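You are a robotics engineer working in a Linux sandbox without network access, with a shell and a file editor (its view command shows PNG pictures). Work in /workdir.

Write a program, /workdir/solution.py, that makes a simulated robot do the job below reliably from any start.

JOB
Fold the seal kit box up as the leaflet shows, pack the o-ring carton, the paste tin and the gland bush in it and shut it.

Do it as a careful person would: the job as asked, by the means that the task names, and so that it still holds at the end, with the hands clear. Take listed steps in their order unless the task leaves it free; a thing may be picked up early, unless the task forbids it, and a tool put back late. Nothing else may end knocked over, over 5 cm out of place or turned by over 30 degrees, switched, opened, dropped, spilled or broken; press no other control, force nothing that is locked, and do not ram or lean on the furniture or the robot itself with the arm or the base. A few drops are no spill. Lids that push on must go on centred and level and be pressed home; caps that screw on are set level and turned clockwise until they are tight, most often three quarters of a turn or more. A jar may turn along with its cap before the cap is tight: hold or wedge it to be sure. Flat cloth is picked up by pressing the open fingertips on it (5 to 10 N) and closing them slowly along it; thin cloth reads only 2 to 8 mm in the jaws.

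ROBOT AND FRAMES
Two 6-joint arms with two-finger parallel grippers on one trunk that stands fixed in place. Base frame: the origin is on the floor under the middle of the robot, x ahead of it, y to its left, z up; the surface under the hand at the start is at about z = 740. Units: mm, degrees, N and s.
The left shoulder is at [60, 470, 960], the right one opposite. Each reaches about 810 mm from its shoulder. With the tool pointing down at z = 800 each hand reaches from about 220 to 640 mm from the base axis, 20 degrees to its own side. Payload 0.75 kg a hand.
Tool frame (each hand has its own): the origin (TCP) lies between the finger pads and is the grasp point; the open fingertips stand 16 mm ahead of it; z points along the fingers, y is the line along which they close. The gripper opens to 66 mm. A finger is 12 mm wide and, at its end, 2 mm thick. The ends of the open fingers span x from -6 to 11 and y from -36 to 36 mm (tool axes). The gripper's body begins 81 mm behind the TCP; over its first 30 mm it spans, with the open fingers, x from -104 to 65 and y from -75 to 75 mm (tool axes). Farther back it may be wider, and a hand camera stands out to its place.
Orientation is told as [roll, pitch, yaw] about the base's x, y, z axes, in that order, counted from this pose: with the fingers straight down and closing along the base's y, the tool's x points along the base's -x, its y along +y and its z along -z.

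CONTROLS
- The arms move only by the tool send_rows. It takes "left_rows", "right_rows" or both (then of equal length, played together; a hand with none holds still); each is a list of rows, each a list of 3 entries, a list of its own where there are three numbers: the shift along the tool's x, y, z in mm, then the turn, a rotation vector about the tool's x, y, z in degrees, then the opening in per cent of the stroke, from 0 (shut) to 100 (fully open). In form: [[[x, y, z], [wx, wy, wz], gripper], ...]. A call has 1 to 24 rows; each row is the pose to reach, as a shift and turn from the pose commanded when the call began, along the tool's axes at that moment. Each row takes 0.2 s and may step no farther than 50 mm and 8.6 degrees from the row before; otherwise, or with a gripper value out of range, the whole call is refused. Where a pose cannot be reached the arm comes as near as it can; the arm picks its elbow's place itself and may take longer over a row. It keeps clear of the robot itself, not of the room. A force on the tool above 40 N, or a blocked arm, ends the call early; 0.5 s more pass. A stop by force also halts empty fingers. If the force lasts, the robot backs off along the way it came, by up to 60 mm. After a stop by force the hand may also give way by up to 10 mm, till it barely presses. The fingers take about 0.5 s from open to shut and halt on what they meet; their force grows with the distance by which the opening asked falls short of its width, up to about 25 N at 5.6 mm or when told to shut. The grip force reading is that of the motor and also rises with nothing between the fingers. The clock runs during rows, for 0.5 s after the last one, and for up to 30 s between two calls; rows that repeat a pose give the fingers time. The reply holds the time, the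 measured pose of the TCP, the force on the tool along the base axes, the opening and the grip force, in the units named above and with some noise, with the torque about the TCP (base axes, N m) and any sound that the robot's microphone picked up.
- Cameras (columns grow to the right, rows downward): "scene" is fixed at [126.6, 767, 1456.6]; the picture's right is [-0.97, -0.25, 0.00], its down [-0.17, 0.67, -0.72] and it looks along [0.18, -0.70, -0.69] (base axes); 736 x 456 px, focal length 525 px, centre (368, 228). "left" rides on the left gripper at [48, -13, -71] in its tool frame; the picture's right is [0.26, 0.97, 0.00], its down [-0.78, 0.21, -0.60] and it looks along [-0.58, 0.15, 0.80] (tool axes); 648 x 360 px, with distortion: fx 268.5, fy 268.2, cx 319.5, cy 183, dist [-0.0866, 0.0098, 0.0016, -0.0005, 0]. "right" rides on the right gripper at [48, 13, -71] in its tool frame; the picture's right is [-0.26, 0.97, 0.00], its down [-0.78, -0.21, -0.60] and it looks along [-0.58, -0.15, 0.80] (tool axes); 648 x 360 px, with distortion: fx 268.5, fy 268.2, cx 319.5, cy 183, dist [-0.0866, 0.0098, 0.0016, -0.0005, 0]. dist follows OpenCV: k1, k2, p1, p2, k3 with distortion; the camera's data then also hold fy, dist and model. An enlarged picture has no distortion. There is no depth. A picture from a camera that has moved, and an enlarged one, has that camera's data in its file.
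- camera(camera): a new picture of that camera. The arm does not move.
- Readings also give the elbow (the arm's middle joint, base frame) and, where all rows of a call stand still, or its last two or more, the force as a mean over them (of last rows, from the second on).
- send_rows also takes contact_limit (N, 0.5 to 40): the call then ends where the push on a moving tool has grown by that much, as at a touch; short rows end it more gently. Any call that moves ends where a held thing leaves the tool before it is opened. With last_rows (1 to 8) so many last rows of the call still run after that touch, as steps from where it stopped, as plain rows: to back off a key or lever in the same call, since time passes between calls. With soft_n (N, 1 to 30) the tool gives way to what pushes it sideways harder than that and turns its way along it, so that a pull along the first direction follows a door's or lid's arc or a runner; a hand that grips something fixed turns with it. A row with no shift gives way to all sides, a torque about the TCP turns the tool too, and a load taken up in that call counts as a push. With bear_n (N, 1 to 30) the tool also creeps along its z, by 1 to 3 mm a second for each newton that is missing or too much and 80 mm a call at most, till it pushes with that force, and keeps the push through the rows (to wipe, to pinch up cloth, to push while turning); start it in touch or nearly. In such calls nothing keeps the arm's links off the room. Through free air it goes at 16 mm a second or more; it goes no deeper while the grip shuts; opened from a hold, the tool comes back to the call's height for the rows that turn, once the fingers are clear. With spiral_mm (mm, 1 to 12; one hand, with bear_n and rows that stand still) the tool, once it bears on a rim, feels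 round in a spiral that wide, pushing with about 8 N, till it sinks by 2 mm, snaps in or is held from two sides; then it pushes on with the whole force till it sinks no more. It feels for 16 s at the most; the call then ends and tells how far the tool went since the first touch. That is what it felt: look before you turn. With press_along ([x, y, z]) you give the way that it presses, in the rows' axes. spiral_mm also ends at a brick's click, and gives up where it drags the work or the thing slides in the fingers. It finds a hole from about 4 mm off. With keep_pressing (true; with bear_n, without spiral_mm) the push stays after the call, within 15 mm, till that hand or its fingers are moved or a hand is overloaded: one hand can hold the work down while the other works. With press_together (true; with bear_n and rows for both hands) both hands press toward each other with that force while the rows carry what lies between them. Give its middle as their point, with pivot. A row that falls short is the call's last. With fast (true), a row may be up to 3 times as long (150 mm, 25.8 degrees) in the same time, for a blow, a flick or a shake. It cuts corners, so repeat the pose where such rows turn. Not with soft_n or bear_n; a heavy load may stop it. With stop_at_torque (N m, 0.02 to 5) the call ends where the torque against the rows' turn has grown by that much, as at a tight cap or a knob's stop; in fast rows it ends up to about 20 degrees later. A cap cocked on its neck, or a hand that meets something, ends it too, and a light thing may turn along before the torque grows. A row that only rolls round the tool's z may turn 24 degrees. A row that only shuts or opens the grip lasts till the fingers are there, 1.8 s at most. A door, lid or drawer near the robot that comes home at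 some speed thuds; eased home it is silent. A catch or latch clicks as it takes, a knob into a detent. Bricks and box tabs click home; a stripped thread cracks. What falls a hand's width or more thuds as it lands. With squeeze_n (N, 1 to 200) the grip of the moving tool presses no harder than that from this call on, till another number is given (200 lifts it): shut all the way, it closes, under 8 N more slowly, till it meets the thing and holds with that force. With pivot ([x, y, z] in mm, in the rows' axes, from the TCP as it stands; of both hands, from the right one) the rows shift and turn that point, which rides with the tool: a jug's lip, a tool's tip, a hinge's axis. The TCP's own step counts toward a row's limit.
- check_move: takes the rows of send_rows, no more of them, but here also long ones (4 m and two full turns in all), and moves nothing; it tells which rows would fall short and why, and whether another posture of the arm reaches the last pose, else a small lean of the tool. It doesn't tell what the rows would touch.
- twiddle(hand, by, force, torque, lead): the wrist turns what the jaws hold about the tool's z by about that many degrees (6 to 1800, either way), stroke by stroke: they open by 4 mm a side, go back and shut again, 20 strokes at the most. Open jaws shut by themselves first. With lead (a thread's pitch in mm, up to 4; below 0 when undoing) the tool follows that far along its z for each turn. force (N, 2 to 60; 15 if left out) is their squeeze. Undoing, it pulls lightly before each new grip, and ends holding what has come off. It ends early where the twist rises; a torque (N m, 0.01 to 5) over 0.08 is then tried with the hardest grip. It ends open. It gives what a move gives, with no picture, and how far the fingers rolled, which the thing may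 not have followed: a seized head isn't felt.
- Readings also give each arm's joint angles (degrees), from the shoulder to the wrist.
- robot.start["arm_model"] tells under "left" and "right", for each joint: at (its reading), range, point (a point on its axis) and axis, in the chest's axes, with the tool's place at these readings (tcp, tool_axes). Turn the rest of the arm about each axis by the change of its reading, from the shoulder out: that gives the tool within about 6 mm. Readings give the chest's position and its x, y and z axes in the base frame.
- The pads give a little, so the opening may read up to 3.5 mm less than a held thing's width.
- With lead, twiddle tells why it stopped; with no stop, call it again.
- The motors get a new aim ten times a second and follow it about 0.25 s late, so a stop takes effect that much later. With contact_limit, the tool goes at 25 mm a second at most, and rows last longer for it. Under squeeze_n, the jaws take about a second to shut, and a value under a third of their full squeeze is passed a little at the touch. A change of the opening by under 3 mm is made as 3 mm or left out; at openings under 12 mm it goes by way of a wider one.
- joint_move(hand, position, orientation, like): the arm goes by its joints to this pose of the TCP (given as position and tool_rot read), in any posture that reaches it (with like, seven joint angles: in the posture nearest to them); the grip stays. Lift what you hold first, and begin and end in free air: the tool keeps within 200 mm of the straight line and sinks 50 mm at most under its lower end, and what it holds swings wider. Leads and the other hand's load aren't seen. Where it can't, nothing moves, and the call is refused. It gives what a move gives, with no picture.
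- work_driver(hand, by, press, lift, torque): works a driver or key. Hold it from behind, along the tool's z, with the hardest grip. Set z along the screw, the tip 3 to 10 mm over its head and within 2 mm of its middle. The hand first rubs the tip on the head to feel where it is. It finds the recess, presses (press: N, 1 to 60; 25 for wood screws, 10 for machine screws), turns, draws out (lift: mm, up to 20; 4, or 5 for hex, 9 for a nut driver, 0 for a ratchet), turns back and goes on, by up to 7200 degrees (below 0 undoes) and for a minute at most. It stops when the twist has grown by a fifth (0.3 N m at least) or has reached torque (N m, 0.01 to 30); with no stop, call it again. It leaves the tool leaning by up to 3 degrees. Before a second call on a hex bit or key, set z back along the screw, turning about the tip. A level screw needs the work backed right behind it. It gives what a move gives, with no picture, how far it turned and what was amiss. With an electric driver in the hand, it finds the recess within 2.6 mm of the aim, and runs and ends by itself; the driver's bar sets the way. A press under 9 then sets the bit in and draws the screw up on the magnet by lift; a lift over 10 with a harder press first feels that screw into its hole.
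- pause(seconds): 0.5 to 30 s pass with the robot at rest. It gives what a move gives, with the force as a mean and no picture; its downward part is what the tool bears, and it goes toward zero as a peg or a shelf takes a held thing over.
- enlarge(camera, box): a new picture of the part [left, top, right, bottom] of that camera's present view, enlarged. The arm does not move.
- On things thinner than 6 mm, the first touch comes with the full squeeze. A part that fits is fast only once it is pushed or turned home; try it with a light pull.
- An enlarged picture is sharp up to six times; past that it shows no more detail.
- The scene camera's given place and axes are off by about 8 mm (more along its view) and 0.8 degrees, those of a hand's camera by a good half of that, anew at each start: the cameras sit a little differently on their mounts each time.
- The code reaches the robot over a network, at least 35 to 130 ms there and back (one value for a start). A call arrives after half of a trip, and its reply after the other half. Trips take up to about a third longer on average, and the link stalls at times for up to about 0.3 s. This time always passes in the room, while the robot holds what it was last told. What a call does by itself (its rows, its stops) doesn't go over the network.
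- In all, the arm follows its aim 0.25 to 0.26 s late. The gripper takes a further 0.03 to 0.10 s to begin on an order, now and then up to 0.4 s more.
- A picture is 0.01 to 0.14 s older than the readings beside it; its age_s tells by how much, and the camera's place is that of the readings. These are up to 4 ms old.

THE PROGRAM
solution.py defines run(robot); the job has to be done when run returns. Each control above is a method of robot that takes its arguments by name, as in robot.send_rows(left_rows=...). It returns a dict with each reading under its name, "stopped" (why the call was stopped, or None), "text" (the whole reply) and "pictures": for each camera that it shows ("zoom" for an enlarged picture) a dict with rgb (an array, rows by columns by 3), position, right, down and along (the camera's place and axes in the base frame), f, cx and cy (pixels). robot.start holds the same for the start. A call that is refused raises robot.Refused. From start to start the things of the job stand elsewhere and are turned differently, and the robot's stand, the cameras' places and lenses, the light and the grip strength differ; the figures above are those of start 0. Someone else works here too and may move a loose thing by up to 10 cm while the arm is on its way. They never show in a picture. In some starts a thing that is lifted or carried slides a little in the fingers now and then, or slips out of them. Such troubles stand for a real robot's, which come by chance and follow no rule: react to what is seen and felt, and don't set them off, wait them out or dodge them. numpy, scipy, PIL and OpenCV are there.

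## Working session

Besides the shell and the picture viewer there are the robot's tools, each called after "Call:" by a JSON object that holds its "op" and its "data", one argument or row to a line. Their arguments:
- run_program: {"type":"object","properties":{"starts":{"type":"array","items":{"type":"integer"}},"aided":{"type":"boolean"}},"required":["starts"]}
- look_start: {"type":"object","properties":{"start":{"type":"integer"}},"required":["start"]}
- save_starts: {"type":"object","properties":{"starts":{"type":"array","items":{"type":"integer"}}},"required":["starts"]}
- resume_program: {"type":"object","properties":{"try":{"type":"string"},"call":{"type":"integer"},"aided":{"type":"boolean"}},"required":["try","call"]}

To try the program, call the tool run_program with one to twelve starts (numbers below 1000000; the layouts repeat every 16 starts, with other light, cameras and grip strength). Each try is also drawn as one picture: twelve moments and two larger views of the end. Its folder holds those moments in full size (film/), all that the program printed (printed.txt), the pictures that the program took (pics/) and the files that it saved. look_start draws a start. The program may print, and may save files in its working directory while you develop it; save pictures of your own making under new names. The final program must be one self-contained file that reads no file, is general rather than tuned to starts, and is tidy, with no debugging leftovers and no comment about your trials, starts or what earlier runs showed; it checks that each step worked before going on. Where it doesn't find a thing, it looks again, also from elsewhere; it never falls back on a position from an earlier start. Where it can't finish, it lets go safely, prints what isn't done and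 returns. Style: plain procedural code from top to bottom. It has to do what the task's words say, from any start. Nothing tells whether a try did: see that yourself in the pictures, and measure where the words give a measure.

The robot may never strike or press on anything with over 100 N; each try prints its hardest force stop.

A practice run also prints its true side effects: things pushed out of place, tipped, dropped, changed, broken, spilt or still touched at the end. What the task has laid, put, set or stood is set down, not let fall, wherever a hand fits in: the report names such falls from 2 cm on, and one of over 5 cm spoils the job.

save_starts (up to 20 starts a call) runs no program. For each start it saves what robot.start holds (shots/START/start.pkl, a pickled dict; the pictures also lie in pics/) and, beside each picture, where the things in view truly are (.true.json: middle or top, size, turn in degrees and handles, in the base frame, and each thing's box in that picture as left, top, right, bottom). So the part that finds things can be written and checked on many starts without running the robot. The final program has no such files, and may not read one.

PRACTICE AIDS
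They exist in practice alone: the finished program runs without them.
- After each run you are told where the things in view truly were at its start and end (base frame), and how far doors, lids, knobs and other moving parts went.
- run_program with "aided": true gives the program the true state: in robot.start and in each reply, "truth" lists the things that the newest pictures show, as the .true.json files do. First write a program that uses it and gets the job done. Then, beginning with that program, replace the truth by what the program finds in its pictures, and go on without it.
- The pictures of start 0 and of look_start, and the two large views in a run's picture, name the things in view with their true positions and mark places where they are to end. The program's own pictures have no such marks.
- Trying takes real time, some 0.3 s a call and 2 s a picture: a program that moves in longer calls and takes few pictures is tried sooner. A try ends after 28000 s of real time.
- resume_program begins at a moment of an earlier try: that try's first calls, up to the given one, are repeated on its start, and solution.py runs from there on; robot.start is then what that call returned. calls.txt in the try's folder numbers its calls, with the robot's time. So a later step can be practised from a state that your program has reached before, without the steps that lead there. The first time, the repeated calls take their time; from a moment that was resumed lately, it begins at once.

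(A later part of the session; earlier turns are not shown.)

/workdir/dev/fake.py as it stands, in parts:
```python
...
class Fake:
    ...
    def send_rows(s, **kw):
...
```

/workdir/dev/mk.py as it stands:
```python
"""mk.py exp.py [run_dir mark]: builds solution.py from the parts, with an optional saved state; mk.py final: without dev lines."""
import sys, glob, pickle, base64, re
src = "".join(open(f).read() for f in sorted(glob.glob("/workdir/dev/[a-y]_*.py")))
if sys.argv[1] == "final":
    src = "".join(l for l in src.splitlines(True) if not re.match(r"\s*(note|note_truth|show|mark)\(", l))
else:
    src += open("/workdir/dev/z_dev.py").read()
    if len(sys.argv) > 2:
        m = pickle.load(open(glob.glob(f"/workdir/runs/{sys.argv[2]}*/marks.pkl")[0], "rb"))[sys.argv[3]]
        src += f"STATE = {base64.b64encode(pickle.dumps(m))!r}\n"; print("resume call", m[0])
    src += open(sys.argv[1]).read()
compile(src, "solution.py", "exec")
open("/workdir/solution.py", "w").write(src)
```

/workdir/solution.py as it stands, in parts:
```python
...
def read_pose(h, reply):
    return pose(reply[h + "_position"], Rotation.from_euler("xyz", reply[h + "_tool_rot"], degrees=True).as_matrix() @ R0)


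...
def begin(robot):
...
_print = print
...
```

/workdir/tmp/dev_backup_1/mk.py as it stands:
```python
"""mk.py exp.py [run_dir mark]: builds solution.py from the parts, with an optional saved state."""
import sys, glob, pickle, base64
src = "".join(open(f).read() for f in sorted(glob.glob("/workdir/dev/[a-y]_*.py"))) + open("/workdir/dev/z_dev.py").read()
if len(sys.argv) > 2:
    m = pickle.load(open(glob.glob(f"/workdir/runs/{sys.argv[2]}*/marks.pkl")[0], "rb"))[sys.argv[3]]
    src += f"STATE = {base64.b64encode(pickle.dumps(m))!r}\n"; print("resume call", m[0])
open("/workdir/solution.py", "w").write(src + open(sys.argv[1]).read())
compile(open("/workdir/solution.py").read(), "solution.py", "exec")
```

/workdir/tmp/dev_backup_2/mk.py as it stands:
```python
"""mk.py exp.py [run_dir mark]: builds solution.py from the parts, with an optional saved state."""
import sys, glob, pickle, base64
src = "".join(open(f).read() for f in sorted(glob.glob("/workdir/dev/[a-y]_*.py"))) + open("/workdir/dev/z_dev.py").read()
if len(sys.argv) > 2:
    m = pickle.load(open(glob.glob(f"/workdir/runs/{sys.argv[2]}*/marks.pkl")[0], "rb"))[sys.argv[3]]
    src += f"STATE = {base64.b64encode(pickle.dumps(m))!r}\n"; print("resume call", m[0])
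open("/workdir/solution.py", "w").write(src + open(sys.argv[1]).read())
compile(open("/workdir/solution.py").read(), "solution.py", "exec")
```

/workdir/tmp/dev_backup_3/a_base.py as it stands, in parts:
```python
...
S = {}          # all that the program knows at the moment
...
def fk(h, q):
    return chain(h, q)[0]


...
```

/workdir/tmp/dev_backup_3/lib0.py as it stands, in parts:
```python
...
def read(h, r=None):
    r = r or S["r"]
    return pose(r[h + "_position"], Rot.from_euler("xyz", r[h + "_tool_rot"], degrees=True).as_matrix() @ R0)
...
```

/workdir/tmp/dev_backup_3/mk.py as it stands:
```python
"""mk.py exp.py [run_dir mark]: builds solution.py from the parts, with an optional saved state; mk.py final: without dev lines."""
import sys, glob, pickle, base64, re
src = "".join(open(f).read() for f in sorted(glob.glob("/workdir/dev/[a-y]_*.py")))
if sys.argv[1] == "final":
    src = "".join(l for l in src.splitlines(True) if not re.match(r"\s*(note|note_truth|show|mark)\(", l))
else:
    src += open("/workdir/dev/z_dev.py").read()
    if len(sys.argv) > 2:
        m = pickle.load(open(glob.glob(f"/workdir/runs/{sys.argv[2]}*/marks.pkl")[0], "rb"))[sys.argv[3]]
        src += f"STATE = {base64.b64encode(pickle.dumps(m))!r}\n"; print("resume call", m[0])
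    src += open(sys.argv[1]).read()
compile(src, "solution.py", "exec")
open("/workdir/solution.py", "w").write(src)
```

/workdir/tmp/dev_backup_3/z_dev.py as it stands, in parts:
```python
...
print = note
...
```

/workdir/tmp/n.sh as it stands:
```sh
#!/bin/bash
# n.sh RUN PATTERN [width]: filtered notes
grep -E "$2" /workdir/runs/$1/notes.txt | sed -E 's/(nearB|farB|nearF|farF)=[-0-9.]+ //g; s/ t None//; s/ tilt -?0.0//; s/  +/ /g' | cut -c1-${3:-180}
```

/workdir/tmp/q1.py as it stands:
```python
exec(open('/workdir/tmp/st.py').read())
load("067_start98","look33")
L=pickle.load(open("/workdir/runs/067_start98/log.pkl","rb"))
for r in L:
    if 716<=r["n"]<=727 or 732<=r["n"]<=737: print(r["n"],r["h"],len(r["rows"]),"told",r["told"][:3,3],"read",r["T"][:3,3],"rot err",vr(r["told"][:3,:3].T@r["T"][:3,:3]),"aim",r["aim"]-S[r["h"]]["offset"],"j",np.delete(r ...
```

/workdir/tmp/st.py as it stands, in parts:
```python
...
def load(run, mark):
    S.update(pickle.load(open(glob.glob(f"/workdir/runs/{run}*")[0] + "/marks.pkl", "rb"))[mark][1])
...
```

```bash
cd /workdir; cat dev/d_see.py
```

```text
# ---------------------------------------------------------------- pictures

def take_picture(h, points=None):
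    """A picture from a hand's camera; with points, the part of it that shows them, enlarged."""
    if points is None:
        return as_view(h, S["robot"].camera(camera=h)["pictures"][h])
    lens = S[h]["lens"]
    pixels = project(lens, camera_pose({"hand": h, "q": S[h]["q"]}), points)
    size = np.array(lens["size"])
    half = size * np.clip(((np.ptp(pixels, axis=0) + 16) / size).max(), 0.3, 0.7) / 2
    middle = np.clip((pixels.min(0) + pixels.max(0)) / 2, half, size - half)
    return as_view(h, S["robot"].enlarge(camera=h, box=[int(v) for v in (*(middle - half), *(middle + half))])["pictures"]["zoom"])


def given_pose(picture):
    U, _, Vt = np.linalg.svd(np.column_stack([picture["right"], picture["down"], picture["along"]]))
    return pose(picture["position"], U @ Vt)


def as_view(h, picture):
    """A picture with the posture in which it was taken, and with the part of it that the fingers leave free."""
    view = dict(picture, hand=h, q=ik(h, S[h]["base"] @ given_pose(picture) @ inv(S[h]["seat"])))
    hidden = np.zeros(view["rgb"].shape[:2], np.uint8)
    for finger in fingers(S[h]["width"]):
        outline = project(view, delta(S[h]["mount"]) @ S[h]["seat"], finger[2]).clip(-9999, 9999)
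        cv2.fillConvexPoly(hidden, cv2.convexHull(outline.astype(np.int32)), 1)
    view["free"] = hidden == 0
    return view


def camera_pose(view):
    arm = S[view["hand"]]
    return fk(view["hand"], view["q"] + arm["offset"]) @ delta(arm["mount"]) @ arm["seat"]


def project(view, camera, points):
    """Pixels at which a camera with the view's lens sees points."""
    P = tf(inv(camera), points)
    x, y = (P[..., i] / np.maximum(P[..., 2], 1.0) for i in (0, 1))
    k1, k2, p1, p2 = view.get("dist", np.zeros(4))[:4]
    r2 = np.minimum(x * x + y * y, 4)
    g = 1 + k1 * r2 + k2 * r2 * r2
    return np.stack([view["f"] * (x * g + 2 * p1 * x * y + p2 * (r2 + 2 * x * x)) + view["cx"] - 0.5,
                     view.get("fy", view["f"]) * (y * g + 2 * p2 * x * y + p1 * (r2 + 2 * y * y)) + view["cy"] - 0.5], -1)


def sample(image, pixels):
    """An image's values at pixels; zero outside it."""
    flat = pixels.reshape(-1, pixels.shape[-2], 2).astype(np.float32)
    return cv2.remap(image.astype(np.float32), flat, None, cv2.INTER_LINEAR).reshape(pixels.shape[:-1] + image.shape[2:])


def balanced(view):
    """The picture's colours with the bench made a neutral grey of 1."""
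    rgb = cv2.GaussianBlur(view["rgb"].astype(np.float32), (0, 0), 0.7) + 4
    pixels = rgb[view["free"]][::7]
    grey = pixels[pixels[:, 2] > 0.72 * pixels[:, 0]]
    return rgb / np.median(grey if len(grey) > 200 else pixels, 0)


def brownness(view):
    """Near 1 on card, near 0 on the bench."""
    rgb = balanced(view)
    warm = (rgb[..., 0] - rgb[..., 2]) / (rgb[..., 0] + 0.1)
    return np.clip(warm / 0.35, 0, 1)


def viewing_pose(h, point, distance, R):
    """Tool pose at which the free part of the hand's picture shows a point."""
    seat = S[h]["seat"]
    return pose(point - R @ tf(seat, distance * unit([0, -0.28, 1])), R)


def view_from(h, point, distance, ways):
    """Take a hand to the first free one of some poses from which its camera sees a point."""
    for swing, tilt, roll in ways:
        qs = postures(h, [viewing_pose(h, point, distance, lean(homeward(h, point) + swing, tilt, roll))], 66, surroundings(h))
        if qs:
            go(h, qs[0], 100)
            return True
    return False


# ---------------------------------------------------------------- the flat blank, and the arms' errors

def rim_points(step):
    """Points along the panels' outlines: the panel, the point, the outward normal, and how far off the next panel lies."""
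    found = []
    outlines = {k: np.array(p[3], np.float32) for k, p in PANELS.items()}
    slots = [("floor", np.array([(u, -78.5), (u, -74), (u + 36.8, -74), (u + 36.8, -78.5)])) for u in (-66, 29.2)]
    for i, (key, outline) in enumerate([*outlines.items(), *slots]):
        for a, b in zip(outline, np.roll(outline, -1, 0)):
            n = int(np.linalg.norm(b - a) / step)
            out = unit([b[1] - a[1], a[0] - b[0]])
            for p in a + (b - a) * (np.arange(n)[:, None] + 0.5) / max(n, 1):
                off = [d for d in (0.6, 2, 4, 6) if any(cv2.pointPolygonTest(o, (p + d * out).tolist(), False) > 0 for o in outlines.values())]
                found.append((key, [*p, CARD], [*out, 0], min(off, default=99) if i < len(PANELS) else 99))
    return [np.array(column) for column in zip(*found)]


RIM = rim_points(4.0)
AHEAD = pose([0, 0, 200])
REACHES = (30, 20, 12, 8, 5, 3, 3)      # pixels within which an edge is sought, round by round


def match_box(view, box, angles, within, turn):
    """The box's rough pose near a given one: where its outline best covers the brown in a picture laid flat on the bench."""
    cell, half, camera = 6.0, 62 + within // 6, camera_pose(view)
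    ticks, middle, eye = cell * np.arange(-half, half + 1), np.r_[box[:2, 3], TABLE], camera[:3, 3]
    ground = middle + np.dstack([*np.meshgrid(ticks, ticks), np.zeros((len(ticks),) * 2)])
    brown = sample((brownness(view) - 0.45) * view["free"], project(view, camera, ground))
    best = []
    for yaw in range(-turn, turn + 1, 3):
        poses, shape = panel_poses(pose(box[:3, 3], rz(yaw) @ box[:3, :3]), angles), np.zeros((125, 125), np.float32)
        for key, panel in PANELS.items():
            rays = tf(poses[key], np.insert(panel[3], 2, 0, 1)) - eye
            corners = eye + rays * (TABLE - eye[2]) / np.minimum(rays[:, 2:], -20) - middle
            cv2.fillPoly(shape, [np.round((corners[:, :2] / cell + 62) * 8).astype(np.int32)], 1, shift=3)
        _, score, _, at = cv2.minMaxLoc(cv2.matchTemplate(brown, 2 * shape - cv2.dilate(shape, np.ones((9, 9))), cv2.TM_CCORR))
        best.append((score, pose([*ticks[np.array(at) + 62], 0]) @ poses[None]))
    return max(best, key=lambda b: b[0])[1]


def past_platform(view, points):
    """Which points the camera sees clear of the robot's platform."""
    eye = camera_pose(view)[:3, 3]
    share = np.clip((840 - points[:, 2]) / (eye[2] - points[:, 2]), 0, 1)
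    return points[:, 0] + share * (eye[0] - points[:, 0]) > 185


def fit_blank(view, blank, reaches=REACHES):
    """From the flat blank's outline: the share of it that fits, the pose of a point ahead of the camera, and that pose's weight."""
    start, x = inv(blank) @ camera_pose(view) @ AHEAD, np.zeros(6)
    usable = (RIM[3] > 6) & past_platform(view, tf(blank, RIM[1])) & (tf(blank, RIM[1])[:, 0] > (240 if reaches[0] > 10 else 200))
    points, normals = RIM[1][usable], RIM[2][usable]
    points = points - np.outer(((tf(start, -AHEAD[:3, 3]) - points) * normals).sum(1) > 0, UP) * CARD / 2
    warm = np.maximum(balanced(view) @ [1, 0, -1], 0)

    def pixels(x, points):
        return project(view, start @ delta(x) @ inv(AHEAD), points)

    for reach in reaches:
        p = pixels(x, points)
        n = (pixels(x, points + np.cross(UP, normals)) - p) @ [[0, 1], [-1, 0]]
        n /= np.linalg.norm(n, axis=1)[:, None] + 1e-9
        shifts = np.arange(-reach - 1, reach + 1.1, 0.5)
        lines = p[:, None] + n[:, None] * shifts[:, None]
        profile, free = sample(warm, lines), sample(view["free"], lines) > 0.99
        drop = (profile[:, :-4] - profile[:, 4:]) * free[:, :-4] * free[:, 4:] / (profile.max(1)[:, None] + 0.12)
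        shift, strength = best_shift(drop, shifts[2:-2] - 0.15, reach)
        seen = free[:, len(shifts) // 2]
        good = seen & (strength > 0.12)
        targets = (p + n * shift[:, None])[good]
        x, weight, miss = refine(lambda y: ((pixels(y, points[good]) - targets) * n[good]).sum(1) * 3 / reach, x, np.repeat([20.0, 6.0], 3), 0.6)
    return (np.abs(miss) < 1).sum() / max(seen.sum(), 60), start @ delta(x), weight


def best_shift(strengths, shifts, reach):
    """For each line across an edge: where it is strongest, near ones preferred, and how strong."""
    j = (strengths * np.exp(-0.5 * (shifts / reach) ** 2)).argmax(1).clip(1, len(shifts) - 2)
    a, b, c = (strengths[np.arange(len(j)), j + k] for k in (-1, 0, 1))
    return shifts[j] + (shifts[1] - shifts[0]) * np.clip(0.5 * (a - c) / np.minimum(a - 2 * b + c, -1e-6), -1, 1), b


def refine(misses, x, spread, scatter, rounds=3):
    """Least squares that pays little heed to misses beyond the scatter; x is taken to lie within its spread of zero."""
    for _ in range(rounds):
        miss = misses(x)
        J = np.column_stack([(misses(x + e) - miss) / 0.01 for e in 0.01 * np.eye(len(x))])
        w = 1 / (1 + (miss / scatter) ** 2)
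        weight = J.T @ (J * w[:, None]) + np.diag(spread ** -2.0)
        x = x - np.linalg.solve(weight, J.T @ (miss * w) + x / spread ** 2)
    return x, weight, misses(x)


def set_errors(h, errors):
    """Take an arm's joint readings, its camera's mount and its own mount to be off by so much."""
    arm, shoulder = S[h], pose([60, -470 * SIDE[h], 960])
    base = shoulder @ delta(np.r_[errors[12:], 0]) @ inv(shoulder)
    arm.update(aim=arm["aim"] + errors[:6] - arm["offset"], told=base @ inv(arm["base"]) @ arm["told"],
               offset=errors[:6], mount=errors[6:12], base=base)


def solve_errors(fits):
    """Find the arms' errors and the blank's pose that explain the pictures best; tell how many pictures of each hand agree."""
    blank = S["box"]
    roots = [np.linalg.cholesky(np.linalg.inv(np.linalg.inv(w) + np.diag(np.repeat([0.3, 0.06], 3) ** 2))).T for _, _, w in fits]

    def misses(x):
        set_errors("left", x[:17])
        set_errors("right", x[17:34])
        S["box"] = blank @ pose([*x[34:36], 0], rz(x[36]))
        errors = [inv(S["box"] @ seen) @ camera_pose(view) @ AHEAD for view, seen, _ in fits]
        return np.concatenate([root @ np.r_[E[:3, 3], vr(E[:3, :3])] for root, E in zip(roots, errors)])

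    x, spread = np.zeros(37), np.r_[np.tile(np.repeat([3.0, 6.0, 0.5, 2.0, 0.25], [6, 3, 3, 3, 2]), 2), 100, 100, 30]
    for scatter in (100, 10, 2):
        x, _, miss = refine(misses, x, spread, scatter, 2)
    worst = np.abs(miss).reshape(-1, 6).max(1)
    note("errors", x.round(2), worst.round(1))
    return min(sum(w < 6 and view["hand"] == h for (view, _, _), w in zip(fits, worst)) for h in HANDS)


def varied_postures(h, count):
    """Postures, as unlike each other as can be, from which a hand's camera sees the blank."""
    rng, things, found = np.random.default_rng(1), surroundings(h), []
    for _ in range(900):
        point = tf(S["box"], rng.uniform([20, -120, 0], [100, 150 if h == "left" else -30, 0]))
        R = lean(homeward(h, point) + rng.uniform(-120, 120), rng.uniform(0, 45), rng.uniform(-150, 150))
        T = viewing_pose(h, point, rng.uniform(230, 320), R)
        if len(found) < 80 and unit(tf(T, S[h]["seat"][:3, 3]) - point)[2] > 0.68:
            found += [q for q in postures(h, [T], 66, things) or [] if joint_room(h, q) > 8 and abs(q[3]) < 100]
    chosen = found[:1]
    for _ in range(min(count, len(found)) - 1):
        chosen.append(max(found, key=lambda q: min(np.linalg.norm((q - c) * [2, 2, 2, 1, 1.5, 0.7]) for c in chosen)))
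    return sorted(chosen, key=lambda q: q[5])


def calibrate(views):
    for first in (0, 2, 4):
        fits = []
        for view in [as_view(view["hand"], view) for view in views]:
            guesses = [S["box"], match_box(view, S["box"], S["angles"], 48, 9)] if first == 0 else [S["box"]]
            share, seen, weight = max((fit_blank(view, guess, REACHES[first:]) for guess in guesses), key=lambda fit: fit[0])
            fits += [(view, seen, weight)] if share > 0.6 else []
        agreed = solve_errors(fits) if fits else 0
    return agreed >= 6


def find_blank():
    """Find the flat blank, and learn from many views of it where the hands and their cameras truly are."""
    for spot in ((380, 130), (330, 250), (420, 20), (300, 100)):
        park("right")
        view_from("left", np.r_[spot, TABLE], 380, [(0, -10, 0), (0, 0, 0), (0, 10, 0)])
        views = [take_picture("left")]
        share, seen, _ = fit_blank(views[0], match_box(views[0], S["box"], S["angles"], 210, 60))
        if share < 0.6:
            continue
        T = camera_pose(views[0]) @ AHEAD @ inv(seen)
        S["box"] = pose([*T[:2, 3], TABLE], rz(yaw_of(T)))
        for h in HANDS:
            park(OTHER[h])
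            for q in varied_postures(h, 9):
                go(h, q, 100)
                views.append(take_picture(h))
        if calibrate(views):
            return
    raise Failed("the flat box was not found")


# ---------------------------------------------------------------- the things on the bench

def ramp(value, low, high):
    return np.clip((value - low) / (high - low), 0, 1)


def shade(name, view):
    """How much each pixel has the colour of a thing."""
    rgb = balanced(view)
    green, blue = rgb[..., 1] / rgb[..., 0], rgb[..., 2] / rgb[..., 0]
    if name == "o-ring carton":
        return ramp(blue, 1.1, 1.45)
    if name == "paste tin":
        return ramp(green - blue, 0.22, 0.42) * ramp(green, 0.72, 0.82)
    if name == "gland bush":
        ground = cv2.medianBlur((200 * green).clip(0, 255).astype(np.uint8), 61) / 200
        return ramp(green - (ground - 0.02).clip(0.76, 0.86), 0, -0.12) * ramp(green - blue, 0.06, 0.16)
    if name == "oil tank":
        return np.maximum(ramp(green, 0.65, 0.5), shade("paste tin", view) / 2)
    return ramp(rgb[..., 2], 1.1, 1.55)


def upright_rim(size, wall, square=False):
    """Points round the top of a can or a carton, the outward normals there, and how far its wall goes down."""
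    if square:
        normals = np.repeat([[1, 0, 0], [0, 1, 0], [-1, 0, 0], [0, -1, 0]], 6, 0)
        flat = normals + np.cross(UP, normals) * np.tile(np.linspace(-0.85, 0.85, 6), 4)[:, None]
    else:
        flat = normals = np.array([rz(a)[:, 0] for a in range(0, 360, 15)])
    return flat * size / 2 + UP * size[2], normals, wall


def leaflet_rim():
    foot = [([0, y, 0], -UP) for y in np.linspace(-200, 200, 14)]
    sides = [([0, s * 214, z], [0, s, 0]) for s in (1, -1) for z in np.linspace(15, 170, 6)]
    return *(np.array(column) @ ry(30).T for column in zip(*foot, *sides)), 0


# For each thing: its rim, the yaws to try, the first step of the search and the area in which it stands.
LOOKS = {"o-ring carton": (upright_rim(ITEMS["o-ring carton"], 20, True), range(0, 180, 20), 6, (190, -380, 740, 120)),
         "paste tin": (upright_rim(ITEMS["paste tin"], 7), (0,), 5, (190, -380, 740, 120)),
         "gland bush": (upright_rim(ITEMS["gland bush"], 20), (0,), 4, (190, -380, 740, 120)),
         "oil tank": (upright_rim((56, 56, 89), 89), (0,), 6, (380, -480, 660, -130)),
         "leaflet": (leaflet_rim(), range(-30, 31, 4), 14, (440, -120, 760, 380))}


def seek(name, views, area=None, foot=TABLE, barred=()):
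    """Where in an area a thing's outline best parts its colour from the rest, and how clearly, from 0 to 1."""
    (points, normals, wall), yaws, step, usual = LOOKS[name]
    area = usual if area is None else area
    images = [np.dstack([shade(name, view), view["free"]]) for view in views]
    xs, ys = np.arange(area[0], area[2], step), np.arange(area[1], area[3], step)
    turn = yaws[1] - yaws[0] if len(yaws) > 1 else 0
    for margin in (0.75 * step, 0.5 * step, 0.35 * step):
        places, best = np.stack(np.meshgrid(xs, ys, [foot]), -1).reshape(-1, 1, 3), []
        allowed = np.ones(len(places), bool)
        for frames, halves, _ in barred:
            local = places[:, 0] @ frames[:, :3, :3].transpose(0, 2, 1) + frames[:, None, :3, 3]
            allowed &= ((np.abs(local) - halves[:, None])[..., :2].max(2) > 12).all(0)
        for yaw in yaws:
            P, N, total, weight = places + points @ rz(yaw).T, normals @ rz(yaw).T, 0, 0
            for view, image in zip(views, images):
                camera = camera_pose(view)
                rim = P - wall * UP * (((camera[:3, 3] - P) * N).sum(2, keepdims=True) > 0)
                inside, outside = (sample(image, project(view, camera, rim + s * margin * N)) for s in (-1, 1))
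                seen = inside[..., 1] * outside[..., 1]
                total, weight = total + (seen * (inside - outside)[..., 0]).sum(1), weight + seen.sum(1)
            scores = allowed * total / (weight + 8)
            best.append((scores.max(), yaw, places[scores.argmax(), 0]))
        score, yaw, place = max(best, key=lambda b: b[0])
        step, turn = step / 2.5, turn / 2.5
        xs, ys = (place[i] + step * np.arange(-4, 5) for i in (0, 1))
        yaws = np.unique(yaw + turn * np.arange(-3, 4))
    return pose(place, rz(yaw)), score


def survey(h, spot, distance=360):
    park(OTHER[h])
    ways = [(swing, tilt, 0) for tilt in (0, 10, 20, 30, 40) for swing in (0, 30, -30)]
    return [take_picture(h)] if view_from(h, np.r_[spot, TABLE], distance, ways) else []


def fixture_shapes(leaflet, tank):
    """The leaflet's stand, and the board with the jack's parts, each with a margin."""
    sheet = join(block([0, -214, 0], [10, 214, 307], leaflet @ pose(NONE, ry(30)), 45), block([0, -214, 0], [200, 214, 3], leaflet, 100))
    jack = join(block([-220, -350, -29], [44, 47, 8], tank, 60), block([-30, -118, 0], [30, 28, 89], tank), block([-92, -2, 0], [-68, 22, 126], tank))
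    return [(sheet, 10), (jack, 8)]


def find_things():
    """Find the leaflet and the jack's parts, which are not to be touched, and the three things to pack."""
    views = []
    for more in ((("right", (590, -190)), ("right", (440, -180)), ("right", (290, -150)), ("left", (540, -40)), ("left", (600, 250))),
                 (("left", (330, -90)), ("left", (640, 60)), ("right", (480, -330)), ("right", (350, -40)))):
        views += [view for h, spot in more for view in survey(h, spot)]
        leaflet, a = seek("leaflet", views)
        tank, b = seek("oil tank", views, foot=TABLE + 29)
        shapes = fixture_shapes(leaflet, tank)
        found = {name: seek(name, views, barred=box_shape() + ([shapes[1][0]] if b > 0.3 else [])) for name in ITEMS}
        note("things", leaflet[:2, 3], yaw_of(leaflet), a, tank[:2, 3], b, [(T[:2, 3], round(yaw_of(T)), round(c, 2)) for T, c in found.values()])
        if min(a, b, *(score for _, score in found.values())) > 0.3:
            break
    S["fixtures"] = [shape if score > 0.3 else unseen for shape, score, unseen in zip(shapes, (a, b), UNSEEN_FIXTURES)]
    S["left end"] = box_shape()[0][2][:, 1].max()
    S["items"] = {name: T for name, (T, score) in found.items() if score > 0.3}
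```

```bash
cd /workdir; python3 tmp/q1.py 2>&1 | cut -c1-330
```

```text
717 left 7 told [262.9 286.  966.9] read [265.7 282.6 977. ] rot err [-0.3 -2.5  1. ] aim [ 46.7 -24.5 136.1  -7.7  49.7   7.8] j [ 46.9 -27.4 135.7  -8.4  49.    7.1] last row [110.7  -6.8  70.7]
719 left 24 told [363.3  86.4 909.3] read [359.3  82.7 924.3] rot err [-0.7  0.9  1.8] aim [  41.9   20.   101.    36.8   45.8 -170. ] j [  42.2   17.1  100.5   37.    45.7 -170.8] last row [-176.3  -85.   122.1]
720 left 2 told [363.3  86.4 909.3] read [359.7  82.2 924.1] rot err [-0.8  0.9  1.9] aim [  41.9   20.   101.    36.8   45.8 -170. ] j [  42.2   17.3  100.3   37.1   45.8 -170.9] last row [0. 0. 0.]
721 left 2 told [358.9  74.8 897.4] read [357.9  74.9 912.6] rot err [-0.5  1.4  1.8] aim [  42.9   22.   100.5   37.7   44.2 -170.6] j [  43.2   18.8  100.2   37.4   43.9 -171.4] last row [-3.2  3.8 16.5]
722 left 3 told [358.8  81.  872.2] read [358.3  73.3 892.2] rot err [-1.3  1.4  2.5] aim [  42.9   22.   100.5   37.7   44.2 -170.6] j [  43.    21.   101.6   40.9   41.3 -175.3] last row [ -2.2 -18.8  17.7]
723 left 3 told [357.2  85.4 866. ] read [359.6  76.8 887.8] rot err [-0.7  1.8  2.4] aim [  42.9   22.   100.5   37.7   44.2 -170.6] j [  43.    21.1  102.2   40.1   40.3 -175.3] last row [-2.4 -6.9  2.9]
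724 left 3 told [353.3  86.4 863.3] read [358.1  79.1 883.8] rot err [-0.4  1.9  1.8] aim [  42.9   22.   100.5   37.7   44.2 -170.6] j [  43.    21.1  103.    40.3   39.6 -175.3] last row [-4.1 -1.7  1.9]
725 left 10 told [348.   61.6 836.2] read [357.9  79.2 883.6] rot err [0.3 2.  1. ] aim [  45.1   26.9   98.6   39.8   40.7 -171.8] j [  43.    21.1  103.1   40.3   39.6 -175.3] last row [-2.7  6.7 36.4]
726 left 9 told [351.1  98.5 879.9] read [353.9 113.  921.2] rot err [0.7 1.2 1.2] aim [  41.9   20.   101.    36.8   45.8 -170. ] j [  40.    13.5  106.    36.4   45.4 -172.2] last row [ -0.8  -6.8 -56.9]
727 left 24 told [ 347.6  154.6 1000.9] read [ 347.6  174.2 1043.2] rot err [-1.2 -0.5 -0.1] aim [48.  19.3 75.6 -4.7 96.4  3.5] j [ 45.8  13.2  76.1   0.1  94.8 -22.6] last row [  -6.6   19.5 -131.8]
732 left 11 told [372.5  86.4 910. ] read [374.5 105.5 954.9] rot err [-0.5 -1.1  1.2] aim [41.  21.1 99.4 37.  46.8  9.3] j [38.7 14.2 98.1 33.9 52.  11.6] last row [-164.5  -41.8  121.1]
733 left 2 told [368.1  74.7 898.1] read [373.6  95.8 943.4] rot err [-0.6 -1.6  0.5] aim [42.  23.1 98.8 37.8 45.2  8.8] j [39.9 15.9 98.  34.3 49.8 11.4] last row [ 3.2 -3.8 16.5]
734 left 4 told [358.1  63.9 842.2] read [368.4  82.3 891.7] rot err [-0.1 -2.2  0.8] aim [42.  23.1 98.8 37.8 45.2  8.8] j [ 41.8  21.3 100.5  38.3  42.6   7. ] last row [10.8 20.3 53. ]
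735 left 3 told [358.2  57.7 841.6] read [364.1  77.8 887.2] rot err [-0.6 -1.4  1. ] aim [42.  23.1 98.8 37.8 45.2  8.8] j [ 42.6  21.9 100.5  38.3  42.1   7. ] last row [-1.1 -4.8  3.9]
736 left 10 told [356.3  35.2 814.6] read [363.7  55.7 860.2] rot err [-0.5 -1.4  0.5] aim [44.2 27.9 97.  39.8 41.7  7.7] j [44.6 26.9 98.3 40.9 38.5  5.6] last row [-0.4 -4.1 34.9]
737 left 10 told [360.4 -17.8 734.2] read [371.2   2.2 779.1] rot err [-0.6 -1.6 -0.2] aim [58.2 55.  55.7 -5.1 70.5 52.8] j [58.6 54.2 57.2 -6.8 67.6 54.3] last row [-8.9  1.7 95.9]
```

```bash
cd /workdir; cat tmp/st.py; cat > tmp/q2.py <<'E'
import sys
exec(open('/workdir/tmp/st.py').read())
load(sys.argv[1],sys.argv[2])
L=pickle.load(open(glob.glob(f"/workdir/runs/{sys.argv[1]}*/log.pkl")[0],"rb"))
lo,hi=int(sys.argv[3]),int(sys.argv[4])
for r in L:
    if lo<=r["n"]<=hi:
        h=r["h"]; a=fk(h,r["aim"]-S[h]["offset"]); m=(S[h]["base"]@r["T"])[:3,3]-a[:3,3]
        if len(r["rows"])>=int(sys.argv[5]): print(r["n"],h[0],len(r["rows"]),"miss",m,"dq",np.delete(r["j"],2)-(r["aim"]-S[h]["offset"]),"q",np.delete(r["j"],2).round(0),(r["stopped"] or "")[:60])
E
python3 tmp/q2.py 067_start98 look33 480 720 7 | grep " l " | cut -c1-200
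```

```text
import sys, pickle, glob
exec("".join(open(f).read() for f in sorted(glob.glob("/workdir/dev/[a-y]_*.py"))))
np.set_printoptions(precision=1, suppress=True, linewidth=200)
note = print
def load(run, mark):
    S.update(pickle.load(open(glob.glob(f"/workdir/runs/{run}*")[0] + "/marks.pkl", "rb"))[mark][1])
def parked():
    for h in HANDS:
        spot = np.array([300, -260 * SIDE[h], 1010]); S[h]["aim"] = ik(h, tip_at(spot, lean(homeward(h, spot), 15)))
def why(h, T, width, things):
    q = ik(h, T)
    if q is None: return "reach"
    hand = hand_shape(width); arm = arm_shape(h, q, hand)
    return f"j{joint_room(h, q):.0f} r{room(h, q, hand):.0f} " + ",".join(f"{gap(arm, s) - m:.0f}" for s, m in things)
def views(run, tag=None):
    """Saved views of a run, with the state of that moment."""
    out = []
    for f in sorted(glob.glob(f"/workdir/runs/{run}/view_*.pkl")):
        r = pickle.load(open(f, "rb"))
        if tag is None or r["tag"] == tag: out.append(r)
    return out
def revive(r, state=True):
    if state: S.update(pickle.loads(pickle.dumps(r["state"])))
    for h in HANDS: S[h].setdefault("base", np.eye(4))
    h = r["hand"]; S[h]["width"] = r["width"]; S[h]["q"] = r["q"]
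    pic = {k: v for k, v in r.items() if k not in ("png", "state", "truth")}; pic["rgb"] = cv2.imdecode(r["png"], 1)
    return as_view(h, pic)
def dots(im, px, col=(0, 0, 255), r=1):
    for p in np.clip(px, -99, 2999): cv2.circle(im, (int(round(p[0])), int(round(p[1]))), r, col, -1)
def sheet(ims, cols, path="/workdir/tmp/a.png", size=None):
    ims = [cv2.resize(i, size or (ims[0].shape[1], ims[0].shape[0]), interpolation=cv2.INTER_AREA) for i in ims]
    ims += [ims[0] * 0] * (-len(ims) % cols)
    cv2.imwrite(path, np.vstack([np.hstack(ims[i:i + cols]) for i in range(0, len(ims), cols)])[..., ::-1])
480 l 14 miss [-1.5  0.6 -2.5] dq [-0.1  0.2 -0.2  0.8 -0.7 -0.7] q [  36.   31.  126. -126.   29.   62.] 
481 l 7 miss [ 1.3 -0.   0.4] dq [-0.3  0.1 -0.3  0.1 -0.5 -0.6] q [  35.   25.  126. -117.   27.   52.] 
482 l 19 miss [0.5 2.  0.9] dq [-0.3 -0.2  0.3  0.1 -0.3 -0.5] q [ 23.  38.  89.  -4.  57. -67.] 
486 l 7 miss [0.5 1.1 0.1] dq [-0.1 -0.1  0.2 -0.3 -0.4  0.1] q [ 23.  40.  90.  -4.  53. -66.] 
487 l 14 miss [-3.1  1.1 -3.7] dq [-0.1  0.2 -0.   1.  -0.7 -0.7] q [  36.   31.  126. -125.   29.   62.] 
488 l 7 miss [-0.4  1.5 -0.7] dq [-0.2  0.1  0.1 -0.1 -0.1 -0.1] q [  35.   25.  127. -117.   27.   52.] 
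489 l 22 miss [-0.4  1.3  1.3] dq [-0.1 -0.2  0.1  0.   0.1 -0.5] q [40. 16. 79. -5. 95.  3.] 
491 l 7 miss [0.9 0.6 2.4] dq [-0.2 -0.2 -0.2 -0.   0.2 -0.4] q [ 43. -22. 134.  -8.  49.   7.] 
493 l 13 miss [ 1.8  1.1 -0.8] dq [-0.3  0.3 -0.3  0.3 -0.1 -0.3] q [ 23.  37.  90.  -4.  57. -66.] 
497 l 7 miss [0.4 0.4 0. ] dq [-0.  -0.   0.2 -0.2 -0.5  0.1] q [ 23.  40.  91.  -4.  52. -65.] 
498 l 14 miss [-0.8  1.3  0.8] dq [-0.1 -0.2  0.1  0.7 -0.3  0.4] q [  36.   31.  127. -124.   30.   63.] 
499 l 7 miss [0.6 0.7 0.2] dq [-0.2 -0.  -0.  -0.6 -0.1  0.7] q [  36.   25.  127. -116.   28.   52.] 
500 l 22 miss [ 1.8  4.1 -0.2] dq [-0.6 -0.3  0.4 -0.1 -0.3 -0.5] q [40. 16. 80. -5. 95.  3.] 
502 l 7 miss [ 2.1  3.5 -0.1] dq [-0.8 -0.2  0.2 -0.  -0.3 -0.8] q [ 43. -23. 135.  -8.  49.   7.] 
504 l 13 miss [2.6 4.  1. ] dq [-0.7  0.1 -0.4  0.3  0.2 -0.7] q [ 21.  41.  82.  -1.  67. -68.] 
508 l 14 miss [ 0.1 -2.1 -1.6] dq [ 0.2  0.3 -0.2  0.1 -0.3  0.6] q [ 23.  37.  90.  -1.  62. -66.] 
509 l 11 miss [-0.7 -0.3  0.6] dq [0.2 0.1 0.  0.  0.5 0.7] q [  40.   27.  132. -119.   31.   62.] 
526 l 9 miss [-1.3 -3.1 -0.8] dq [ 0.4  0.1  0.1 -0.2 -0.4  0.4] q [ 26.  30. 103.  -8.  45. -59.] 
527 l 7 miss [-1.8 -3.3 -1.7] dq [ 0.4  0.2  0.   0.1 -0.3  0.3] q [ 26.  26. 102.  -7.  50. -59.] 
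528 l 11 miss [2.1 2.6 0. ] dq [-0.5 -0.2  0.2  0.  -0.3 -0.7] q [42. 14. 84. -5. 94.  3.] 
530 l 7 miss [ 1.   2.9 -1. ] dq [-0.8 -0.4  0.5  0.3 -0.7 -0.9] q [ 44. -26. 137.  -8.  49.   7.] 
532 l 12 miss [ 0.5  5.5 -1. ] dq [-0.8 -0.2  0.6  0.1 -0.6 -0.4] q [ 22.  34.  90.  -1.  66. -67.] 
539 l 11 miss [-0.1  2.8  1.4] dq [-0.1 -0.2  0.2  0.7  0.1 -0.3] q [  39.   26.  134. -121.   30.   63.] 
557 l 9 miss [-2.3  0.6  1.8] dq [ 0.2 -0.6  0.7 -0.3 -0.5  0.2] q [ 26.  29. 104.  -8.  44. -60.] 
558 l 7 miss [ 0.4 -0.3  2.5] dq [-0.2 -0.1 -0.3  0.4  0.5 -0.6] q [ 26.  25. 103.  -7.  50. -61.] 
559 l 11 miss [-0.   1.5  1. ] dq [-0.2 -0.2  0.1  0.   0.  -0.3] q [42. 13. 85. -5. 93.  3.] 
561 l 7 miss [0.8 1.7 0.3] dq [-0.3 -0.2  0.1 -0.2 -0.2 -0.1] q [ 45. -27. 138.  -8.  50.   8.] 
563 l 23 miss [-0.4  3.  -1.6] dq [-0.4  0.2  0.3 -0.4 -0.3 -0.1] q [ 42.  10. 142. -10.  28. 138.] 
569 l 7 miss [-1.1 -0.1  0.1] dq [ 0.2  0.1 -0.1  0.   0.2 -0.3] q [ 42.  16. 141. -11.  23. 138.] 
575 l 7 miss [-1.5  0.6 -0.1] dq [ 0.2 -0.6  1.3 -1.  -2.2  0.6] q [ 41.  15. 142. -10.  21. 136.] 
577 l 24 miss [-2.2 -0.4 21. ] dq [ 0.5 -3.3 -0.1 -0.3 -0.6 -0.3] q [45.  5. 91. -5. 91.  4.] 
579 l 7 miss [ 3.4 -1.8 12.9] dq [-0.  -2.9  0.2 -0.7 -1.6 -0.6] q [ 48. -34. 141.  -9.  50.   8.] 
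581 l 23 miss [12.9 -9.  13.3] dq [-0.3 -2.3 -0.8 -0.5 -1.1 -0.8] q [ 41.   8. 139. -10.  27. 133.] 
587 l 7 miss [-6.4  2.7 -1.7] dq [ 0.4 -1.   3.1 -1.1 -4.4  1.1] q [ 40.  16. 142.  -8.  21. 131.] 
588 l 14 miss [-4.9  3.1  0.3] dq [ 0.1 -2.5  3.4 -0.1 -3.8 -1.4] q [ 26.  37. 109.  11.  76. 103.] 
589 l 7 miss [-2.8  0.7  0.9] dq [ 0.1 -2.7  3.   0.1 -3.8 -2.1] q [ 26.  31. 110.  11.  79. 104.] 
590 l 24 miss [-2.3  0.4 22.6] dq [ 0.6 -3.5  0.  -0.7 -0.6 -0.3] q [46.  6. 89. -5. 92.  4.] 
592 l 7 miss [ 4.  -0.4 12.9] dq [-0.4 -2.9  0.3 -0.5 -1.6 -1.1] q [ 48. -33. 140.  -8.  50.   8.] 
594 l 13 miss [  8.8 -10.2  25.5] dq [ 0.3 -2.9 -0.7  1.2 -0.4 -1.3] q [ 27.  24. 101.  -6.  50. -65.] 
602 l 7 miss [-3.3 -4.1  5.1] dq [ 0.1 -2.9  4.2  0.9 -5.8 -1.1] q [ 26.  25. 102.  -6.  47. -66.] 
603 l 12 miss [-1.8  0.1 21.6] dq [ 0.3 -3.3  0.1 -0.3 -0.7 -0.7] q [42. 11. 83. -5. 93.  3.] 
605 l 7 miss [ 3.8  0.6 14.9] dq [-0.8 -3.1  0.3  0.2 -1.6 -1.8] q [ 44. -28. 136.  -8.  48.   6.] 
607 l 23 miss [11.2 -8.1 13.6] dq [-0.3 -2.4 -0.6 -0.8 -0.8 -0.5] q [ 43.   5. 144. -21.  23. 145.] 
613 l 15 miss [-1.2 -2.1  6. ] dq [ 0.5 -2.4  2.8 -4.  -4.4  3.8] q [ 40.   8. 142. -22.  21. 143.] 
614 l 11 miss [-4.5 -0.8  3.5] dq [ 0.3 -3.1  3.8  0.3 -4.  -1.9] q [ 24.  39.  99.   9.  80. 103.] 
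632 l 9 miss [-2.4 -0.2  4.6] dq [ 0.1 -2.9  3.3  0.3 -4.6 -1. ] q [ 34.  12. 133.  -3.  34. 119.] 
633 l 7 miss [-3.7  1.   5.3] dq [ 0.  -3.4  3.5  0.4 -4.1 -1.3] q [ 34.   6. 132.  -3.  42. 119.] 
634 l 23 miss [-0.6 -0.2 22. ] dq [ 0.3 -3.  -0.4 -0.5 -0.3 -0.4] q [43. 11. 83. -5. 93.  3.] 
636 l 7 miss [ 4.7 -1.5 16.1] dq [-0.4 -2.7 -0.3 -0.3 -1.1 -1.1] q [ 45. -28. 137.  -8.  49.   7.] 
638 l 23 miss [ 9.9 -7.4 14.5] dq [-0.3 -2.3 -0.7  0.3 -0.8 -1.8] q [ 38.   3. 137. -13.  31. 130.] 
645 l 11 miss [-0.4 -1.1  4.3] dq [ 0.  -2.8  2.7  0.4 -3.5 -2. ] q [ 24.  40.  98.   8.  80. 102.] 
664 l 9 miss [-1.3 -0.4  2.1] dq [-0.1 -2.1  2.8  0.6 -4.4 -1.6] q [ 33.  14. 133.  -2.  34. 117.] 
665 l 7 miss [-2.7  2.2  2.4] dq [-0.3 -2.9  3.7  0.3 -4.9 -1.5] q [ 33.   7. 132.  -3.  40. 117.] 
666 l 23 miss [-0.7  0.8 19.3] dq [ 0.3 -3.1  0.2 -0.6 -0.9 -0.7] q [43. 10. 84. -5. 93.  3.] 
668 l 7 miss [ 2.3  0.3 14.2] dq [-0.3 -3.3  0.5 -0.2 -1.5 -1.2] q [ 45. -29. 138.  -8.  49.   7.] 
670 l 12 miss [14.9 -8.8 16.9] dq [-0.1 -1.9 -1.4  2.8 -0.2 -3.3] q [ 13.  19. 119.   2.  39.   2.] 
676 l 7 miss [ 2.8  7.1 -0.5] dq [-1.9 -1.   2.4  2.  -4.8 -4.7] q [ 12.  24. 123.   1.  30.   1.] 
677 l 14 miss [-1.3  4.  -3.4] dq [-0.5 -1.6  3.4 -1.8 -4.5  3.2] q [ 38.  38. 109. -47.  65.  63.] 
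678 l 7 miss [-2.4  6.   1.7] dq [-0.4 -2.5  3.6 -1.5 -3.7  2.8] q [ 37.  32. 110. -46.  69.  59.] 
679 l 13 miss [ 13.8 -11.3  17. ] dq [ 0.5 -1.9 -1.4  2.4 -0.1 -2.4] q [ 14.  19. 119.   2.  39.   3.] 
684 l 7 miss [ 1.3  4.1 -0.8] dq [-1.3 -0.9  2.3  1.9 -4.3 -4.5] q [ 13.  24. 123.   0.  30.   2.] 
685 l 14 miss [0.9 4.4 1.2] dq [-0.6 -2.1  3.1 -1.8 -3.8  3.1] q [ 38.  37. 109. -47.  66.  62.] 
686 l 7 miss [-1.5  3.5  3.8] dq [-0.2 -2.9  3.7 -1.5 -4.   2.7] q [ 38.  31. 110. -46.  69.  59.] 
687 l 15 miss [-1.7  1.8 24. ] dq [ 0.2 -3.5 -0.2 -0.4 -0.2 -0.8] q [43.  9. 85. -5. 93.  3.] 
689 l 7 miss [ 5.2 -1.4 15. ] dq [-0.7 -2.5 -0.2  0.2 -1.5 -1.8] q [ 45. -29. 137.  -8.  49.   6.] 
691 l 12 miss [ 15.  -10.7  18.9] dq [ 0.2 -1.9 -1.7  3.4  0.8 -3.3] q [  8.  18. 120.  12.  41. -11.] 
695 l 14 miss [ 1.4 -1.6  2.8] dq [-0.8 -1.5  2.5  4.2 -4.2 -5.6] q [ 11.  19. 124.  13.  35.  -9.] 
696 l 11 miss [-2.4 -2.6  3.4] dq [ 0.7 -2.3  3.1 -1.4 -3.5  3.1] q [ 42.  37. 106. -42.  68.  62.] 
713 l 9 miss [ 0.6 -2.7  0.5] dq [-0.2 -1.6  2.7  0.8 -5.  -1.5] q [ 20.  20. 122.  -9.  36.  18.] 
714 l 7 miss [-3.  -0.5  0.7] dq [-0.6 -2.4  3.6  1.3 -5.4 -2.1] q [ 20.  14. 122.  -8.  42.  17.] 
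715 l 12 miss [-1.   0.2 22.3] dq [ 0.2 -3.1 -0.3 -0.3 -0.4 -0.8] q [44. 12. 82. -5. 94.  3.] 
717 l 7 miss [ 3.1 -2.1 17.5] dq [ 0.2 -2.9 -0.4 -0.7 -0.7 -0.7] q [ 47. -27. 136.  -8.  49.   7.] 
719 l 24 miss [ 2.2 -5.  27.7] dq [ 0.3 -2.9 -0.5  0.2 -0.1 -0.8] q [  42.   17.  100.   37.   46. -171.] 
```

```bash
cd /workdir; python3 tmp/q2.py 067_start98 look33 563 581 0 | cut -c1-220; grep -n "#57[0-9]\|stopped" runs/067_start98/notes.txt | cut -c1-200 | head; sed -n '570,579p' runs/067_start98/calls.txt; tmp/n.sh 067_start98 "wing" 160 | head -20
```

```text
563 l 23 miss [-0.4  3.  -1.6] dq [-0.4  0.2  0.3 -0.4 -0.3 -0.1] q [ 42.  10. 142. -10.  28. 138.] 
564 l 3 miss [-0.   3.4 -1. ] dq [-0.6  0.1  0.4 -0.1 -0.5 -0.7] q [ 42.  14. 142. -10.  23. 138.] 
565 l 3 miss [-1.8  2.6 -1. ] dq [-0.   0.2  0.2 -0.3  0.2  0.2] q [ 42.  14. 142. -11.  24. 139.] 
566 l 3 miss [ 3.7 -3.4  1.3] dq [-0.   0.2 -1.   0.5  0.6 -0.8] q [ 42.  14. 141. -10.  24. 138.] 
567 l 3 miss [-1.7  2.2 -1. ] dq [-0.   0.1  0.4 -0.3 -0.2  0.2] q [ 42.  14. 142. -11.  24. 139.] 
568 l 4 miss [-2.2  2.9 -0.2] dq [-0.  -0.1  0.4 -0.5 -0.1  0.6] q [ 42.  15. 142. -11.  22. 140.] 
569 l 7 miss [-1.1 -0.1  0.1] dq [ 0.2  0.1 -0.1  0.   0.2 -0.3] q [ 42.  16. 141. -11.  23. 138.] 
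570 l 5 miss [ 7.7 -8.5 10.1] dq [ 0.1 -1.6 -0.7  0.4 -0.4 -1. ] q [ 42.   8. 140.  -9.  28. 136.] 
571 l 3 miss [ 9.8 -5.   8.7] dq [-0.6 -1.5 -0.5 -0.4 -0.8 -0.8] q [ 42.   8. 141. -10.  27. 137.] 
572 l 3 miss [ 8.1 -5.2  7. ] dq [-0.2 -1.2 -0.5 -0.6 -0.7 -0.3] q [ 41.  13. 141.  -9.  24. 136.] 
573 l 3 miss [ 1.6  0.5 -0.2] dq [-0.2 -0.5  1.2 -1.4 -2.7  1.3] q [ 41.  13. 142. -10.  22. 137.] 
574 l 4 miss [-0.4  2.1 -1.2] dq [-0.2 -0.3  1.4 -1.5 -2.7  1.1] q [ 41.  15. 142. -10.  21. 138.] 
575 l 7 miss [-1.5  0.6 -0.1] dq [ 0.2 -0.6  1.3 -1.  -2.2  0.6] q [ 41.  15. 142. -10.  21. 136.] 
576 l 5 miss [ 5.5 -6.2  8.4] dq [ 0.1 -2.3  1.  -0.5 -2.8 -0.2] q [ 41.   8. 141.  -8.  27. 135.] 
577 l 24 miss [-2.2 -0.4 21. ] dq [ 0.5 -3.3 -0.1 -0.3 -0.6 -0.3] q [45.  5. 91. -5. 91.  4.] 
579 l 7 miss [ 3.4 -1.8 12.9] dq [-0.  -2.9  0.2 -0.7 -1.6 -0.6] q [ 48. -34. 141.  -9.  50.   8.] 
581 l 23 miss [12.9 -9.  13.3] dq [-0.3 -2.3 -0.8 -0.5 -1.1 -0.8] q [ 41.   8. 139. -10.  27. 133.] 
20:stopped: stopped in row 3 (right hand): the held thing left the tool; the commanded pose is now the measured one
570 1349.7 s send_rows
571 1350.9 s send_rows
572 1352.2 s send_rows
573 1353.4 s send_rows
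574 1354.8 s send_rows
575 1357.8 s send_rows
576 1359.4 s send_rows
577 1364.8 s send_rows
578 1364.9 s enlarge
579 1367.0 s send_rows
far wing left (1, 0) stroke: width 31.1 False back=39.4 near=90.0 farW=4.8 far=90.0 box [389.0, 99.0, 793.0] 2.0 t39
far wing left (1, 0) stroke: width 29.1 False back=38.9 near=90.0 farW=7.4 far=90.0 box [389.0, 98.0, 793.0] 3.0 t39
fits far wing 2 [(265, 0.77)]
look 23 far wing call 492 clear 0.77 box [389.5 94.9 791.3] 2.9 tilt 38.7 near=90 far=90 front=90 top=90 inner=90 back=39 farW=8 || OFF -0.3 -0.5 -0.3 
far wing left (1, 0) stroke: width 39.3 True back=38.5 near=90.0 farW=52.0 far=90.0 box [388.0, 98.0, 792.0] 4.0 t39
fits far wing 2 [(260, 0.77)]
look 24 far wing call 503 clear 0.77 box [388.6 94.5 790.9] 3.6 tilt 38.3 near=90 far=90 front=90 top=90 inner=90 back=38 farW=23 || OFF -0.5 -1.2 -0.3 
far wing pinch: width 4.9 depth 12 back=38.1 nearW=0.8 near=90.0 farW=64.7 far=90.0 box [377.0, 97.0, 793.0] 4.0 t38
fits far wing 2 [(285, 0.75)]
look 25 far wing call 531 clear 0.75 box [382.1 96.5 788.8] 2.7 tilt 36.5 near=90 far=90 front=90 top=90 inner=90 back=36 farW=81 || OFF 0.1 -0.1 -0.0 
far wing pinch: width 2.0 depth 14 back=36.9 nearW=0.8 near=90.0 farW=80.8 far=89.9 box [376.0, 100.0, 790.0] 3.0 t37
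fits far wing 2 [(291, 0.75)]
look 26 far wing call 562 clear 0.75 box [376. 100.3 788.1] 2.1 tilt 35.9 near=90 far=90 front=90 top=90 inner=90 back=36 farW=91 || OFF 0.3 -0.5 -0.0 
MARK far wing call 562
fits near wing 2 [(329, 0.76)]
look 27 near wing call 580 clear 0.76 box [373.9 93.8 787.1] -0.7 tilt 35.0 near=90 far=90 front=89 top=90 inner=90 back=35 nearW=6 farW=92 || OFF 0.3 -0.4 -0.1
near wing left (1, 0) stroke: width 39.6 True back=35.6 nearW=45.7 near=90.0 farW=92.8 far=89.9 top=89.3 box [370.0, 98.0, 789.0] 0.0 t36
fits near wing 2 [(323, 0.76)]
look 28 near wing call 593 clear 0.76 box [373.3 93.5 787.2] -0.6 tilt 35.1 near=90 far=90 front=89 top=90 inner=90 back=35 nearW=17 farW=93 || OFF -0.0 -0.9 -0
drag to [388.2 79.5] -1 by far wing left
```

```bash
cd /workdir; cat > dev/x42.py <<'E'
def run(robot):
    begin(robot)
    def say(tag, r):
        _print(tag, "stopped", r["stopped"], "pos", r["left_position"], "rot", r["left_tool_rot"], "j", r["left_joint angles"]); _print("   TEXT", [l for l in r["text"].split("\n") if not re.match(r"(left|right|chest|t:)", l)], [k for k in r if not re.match(r"(left|right|chest)", k)])
    R = read_pose("left", robot.start)[:3, :3]
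    def rows(d, n): return [[(R.T @ np.array(d) * (i + 1) / n).tolist(), [0, 0, 0], 100] for i in range(n)] + [[(R.T @ np.array(d)).tolist(), [0, 0, 0], 100]] * 2
    say("start", robot.start)
    say("toward platform", robot.send_rows(left_rows=rows([-260, 100, -130], 12)))
    say("back", robot.send_rows(left_rows=rows([260, -100, 130], 12)))
    say("roll", robot.send_rows(left_rows=[[[0, 0, 0], [0, 0, 10 * (i + 1)], 100] for i in range(17)]))
    say("roll back", robot.send_rows(left_rows=[[[0, 0, 0], [0, 0, -10 * (i + 1)], 100] for i in range(17)]))
    say("roll-", robot.send_rows(left_rows=[[[0, 0, 0], [0, 0, -10 * (i + 1)], 100] for i in range(17)]))
    say("roll back", robot.send_rows(left_rows=[[[0, 0, 0], [0, 0, 10 * (i + 1)], 100] for i in range(17)]))
E
python3 dev/mk.py dev/x42.py && tail -3 solution.py | cut -c1-100
```

```text
    say("roll back", robot.send_rows(left_rows=[[[0, 0, 0], [0, 0, -10 * (i + 1)], 100] for i in ran
    say("roll-", robot.send_rows(left_rows=[[[0, 0, 0], [0, 0, -10 * (i + 1)], 100] for i in range(1
    say("roll back", robot.send_rows(left_rows=[[[0, 0, 0], [0, 0, 10 * (i + 1)], 100] for i in rang
```

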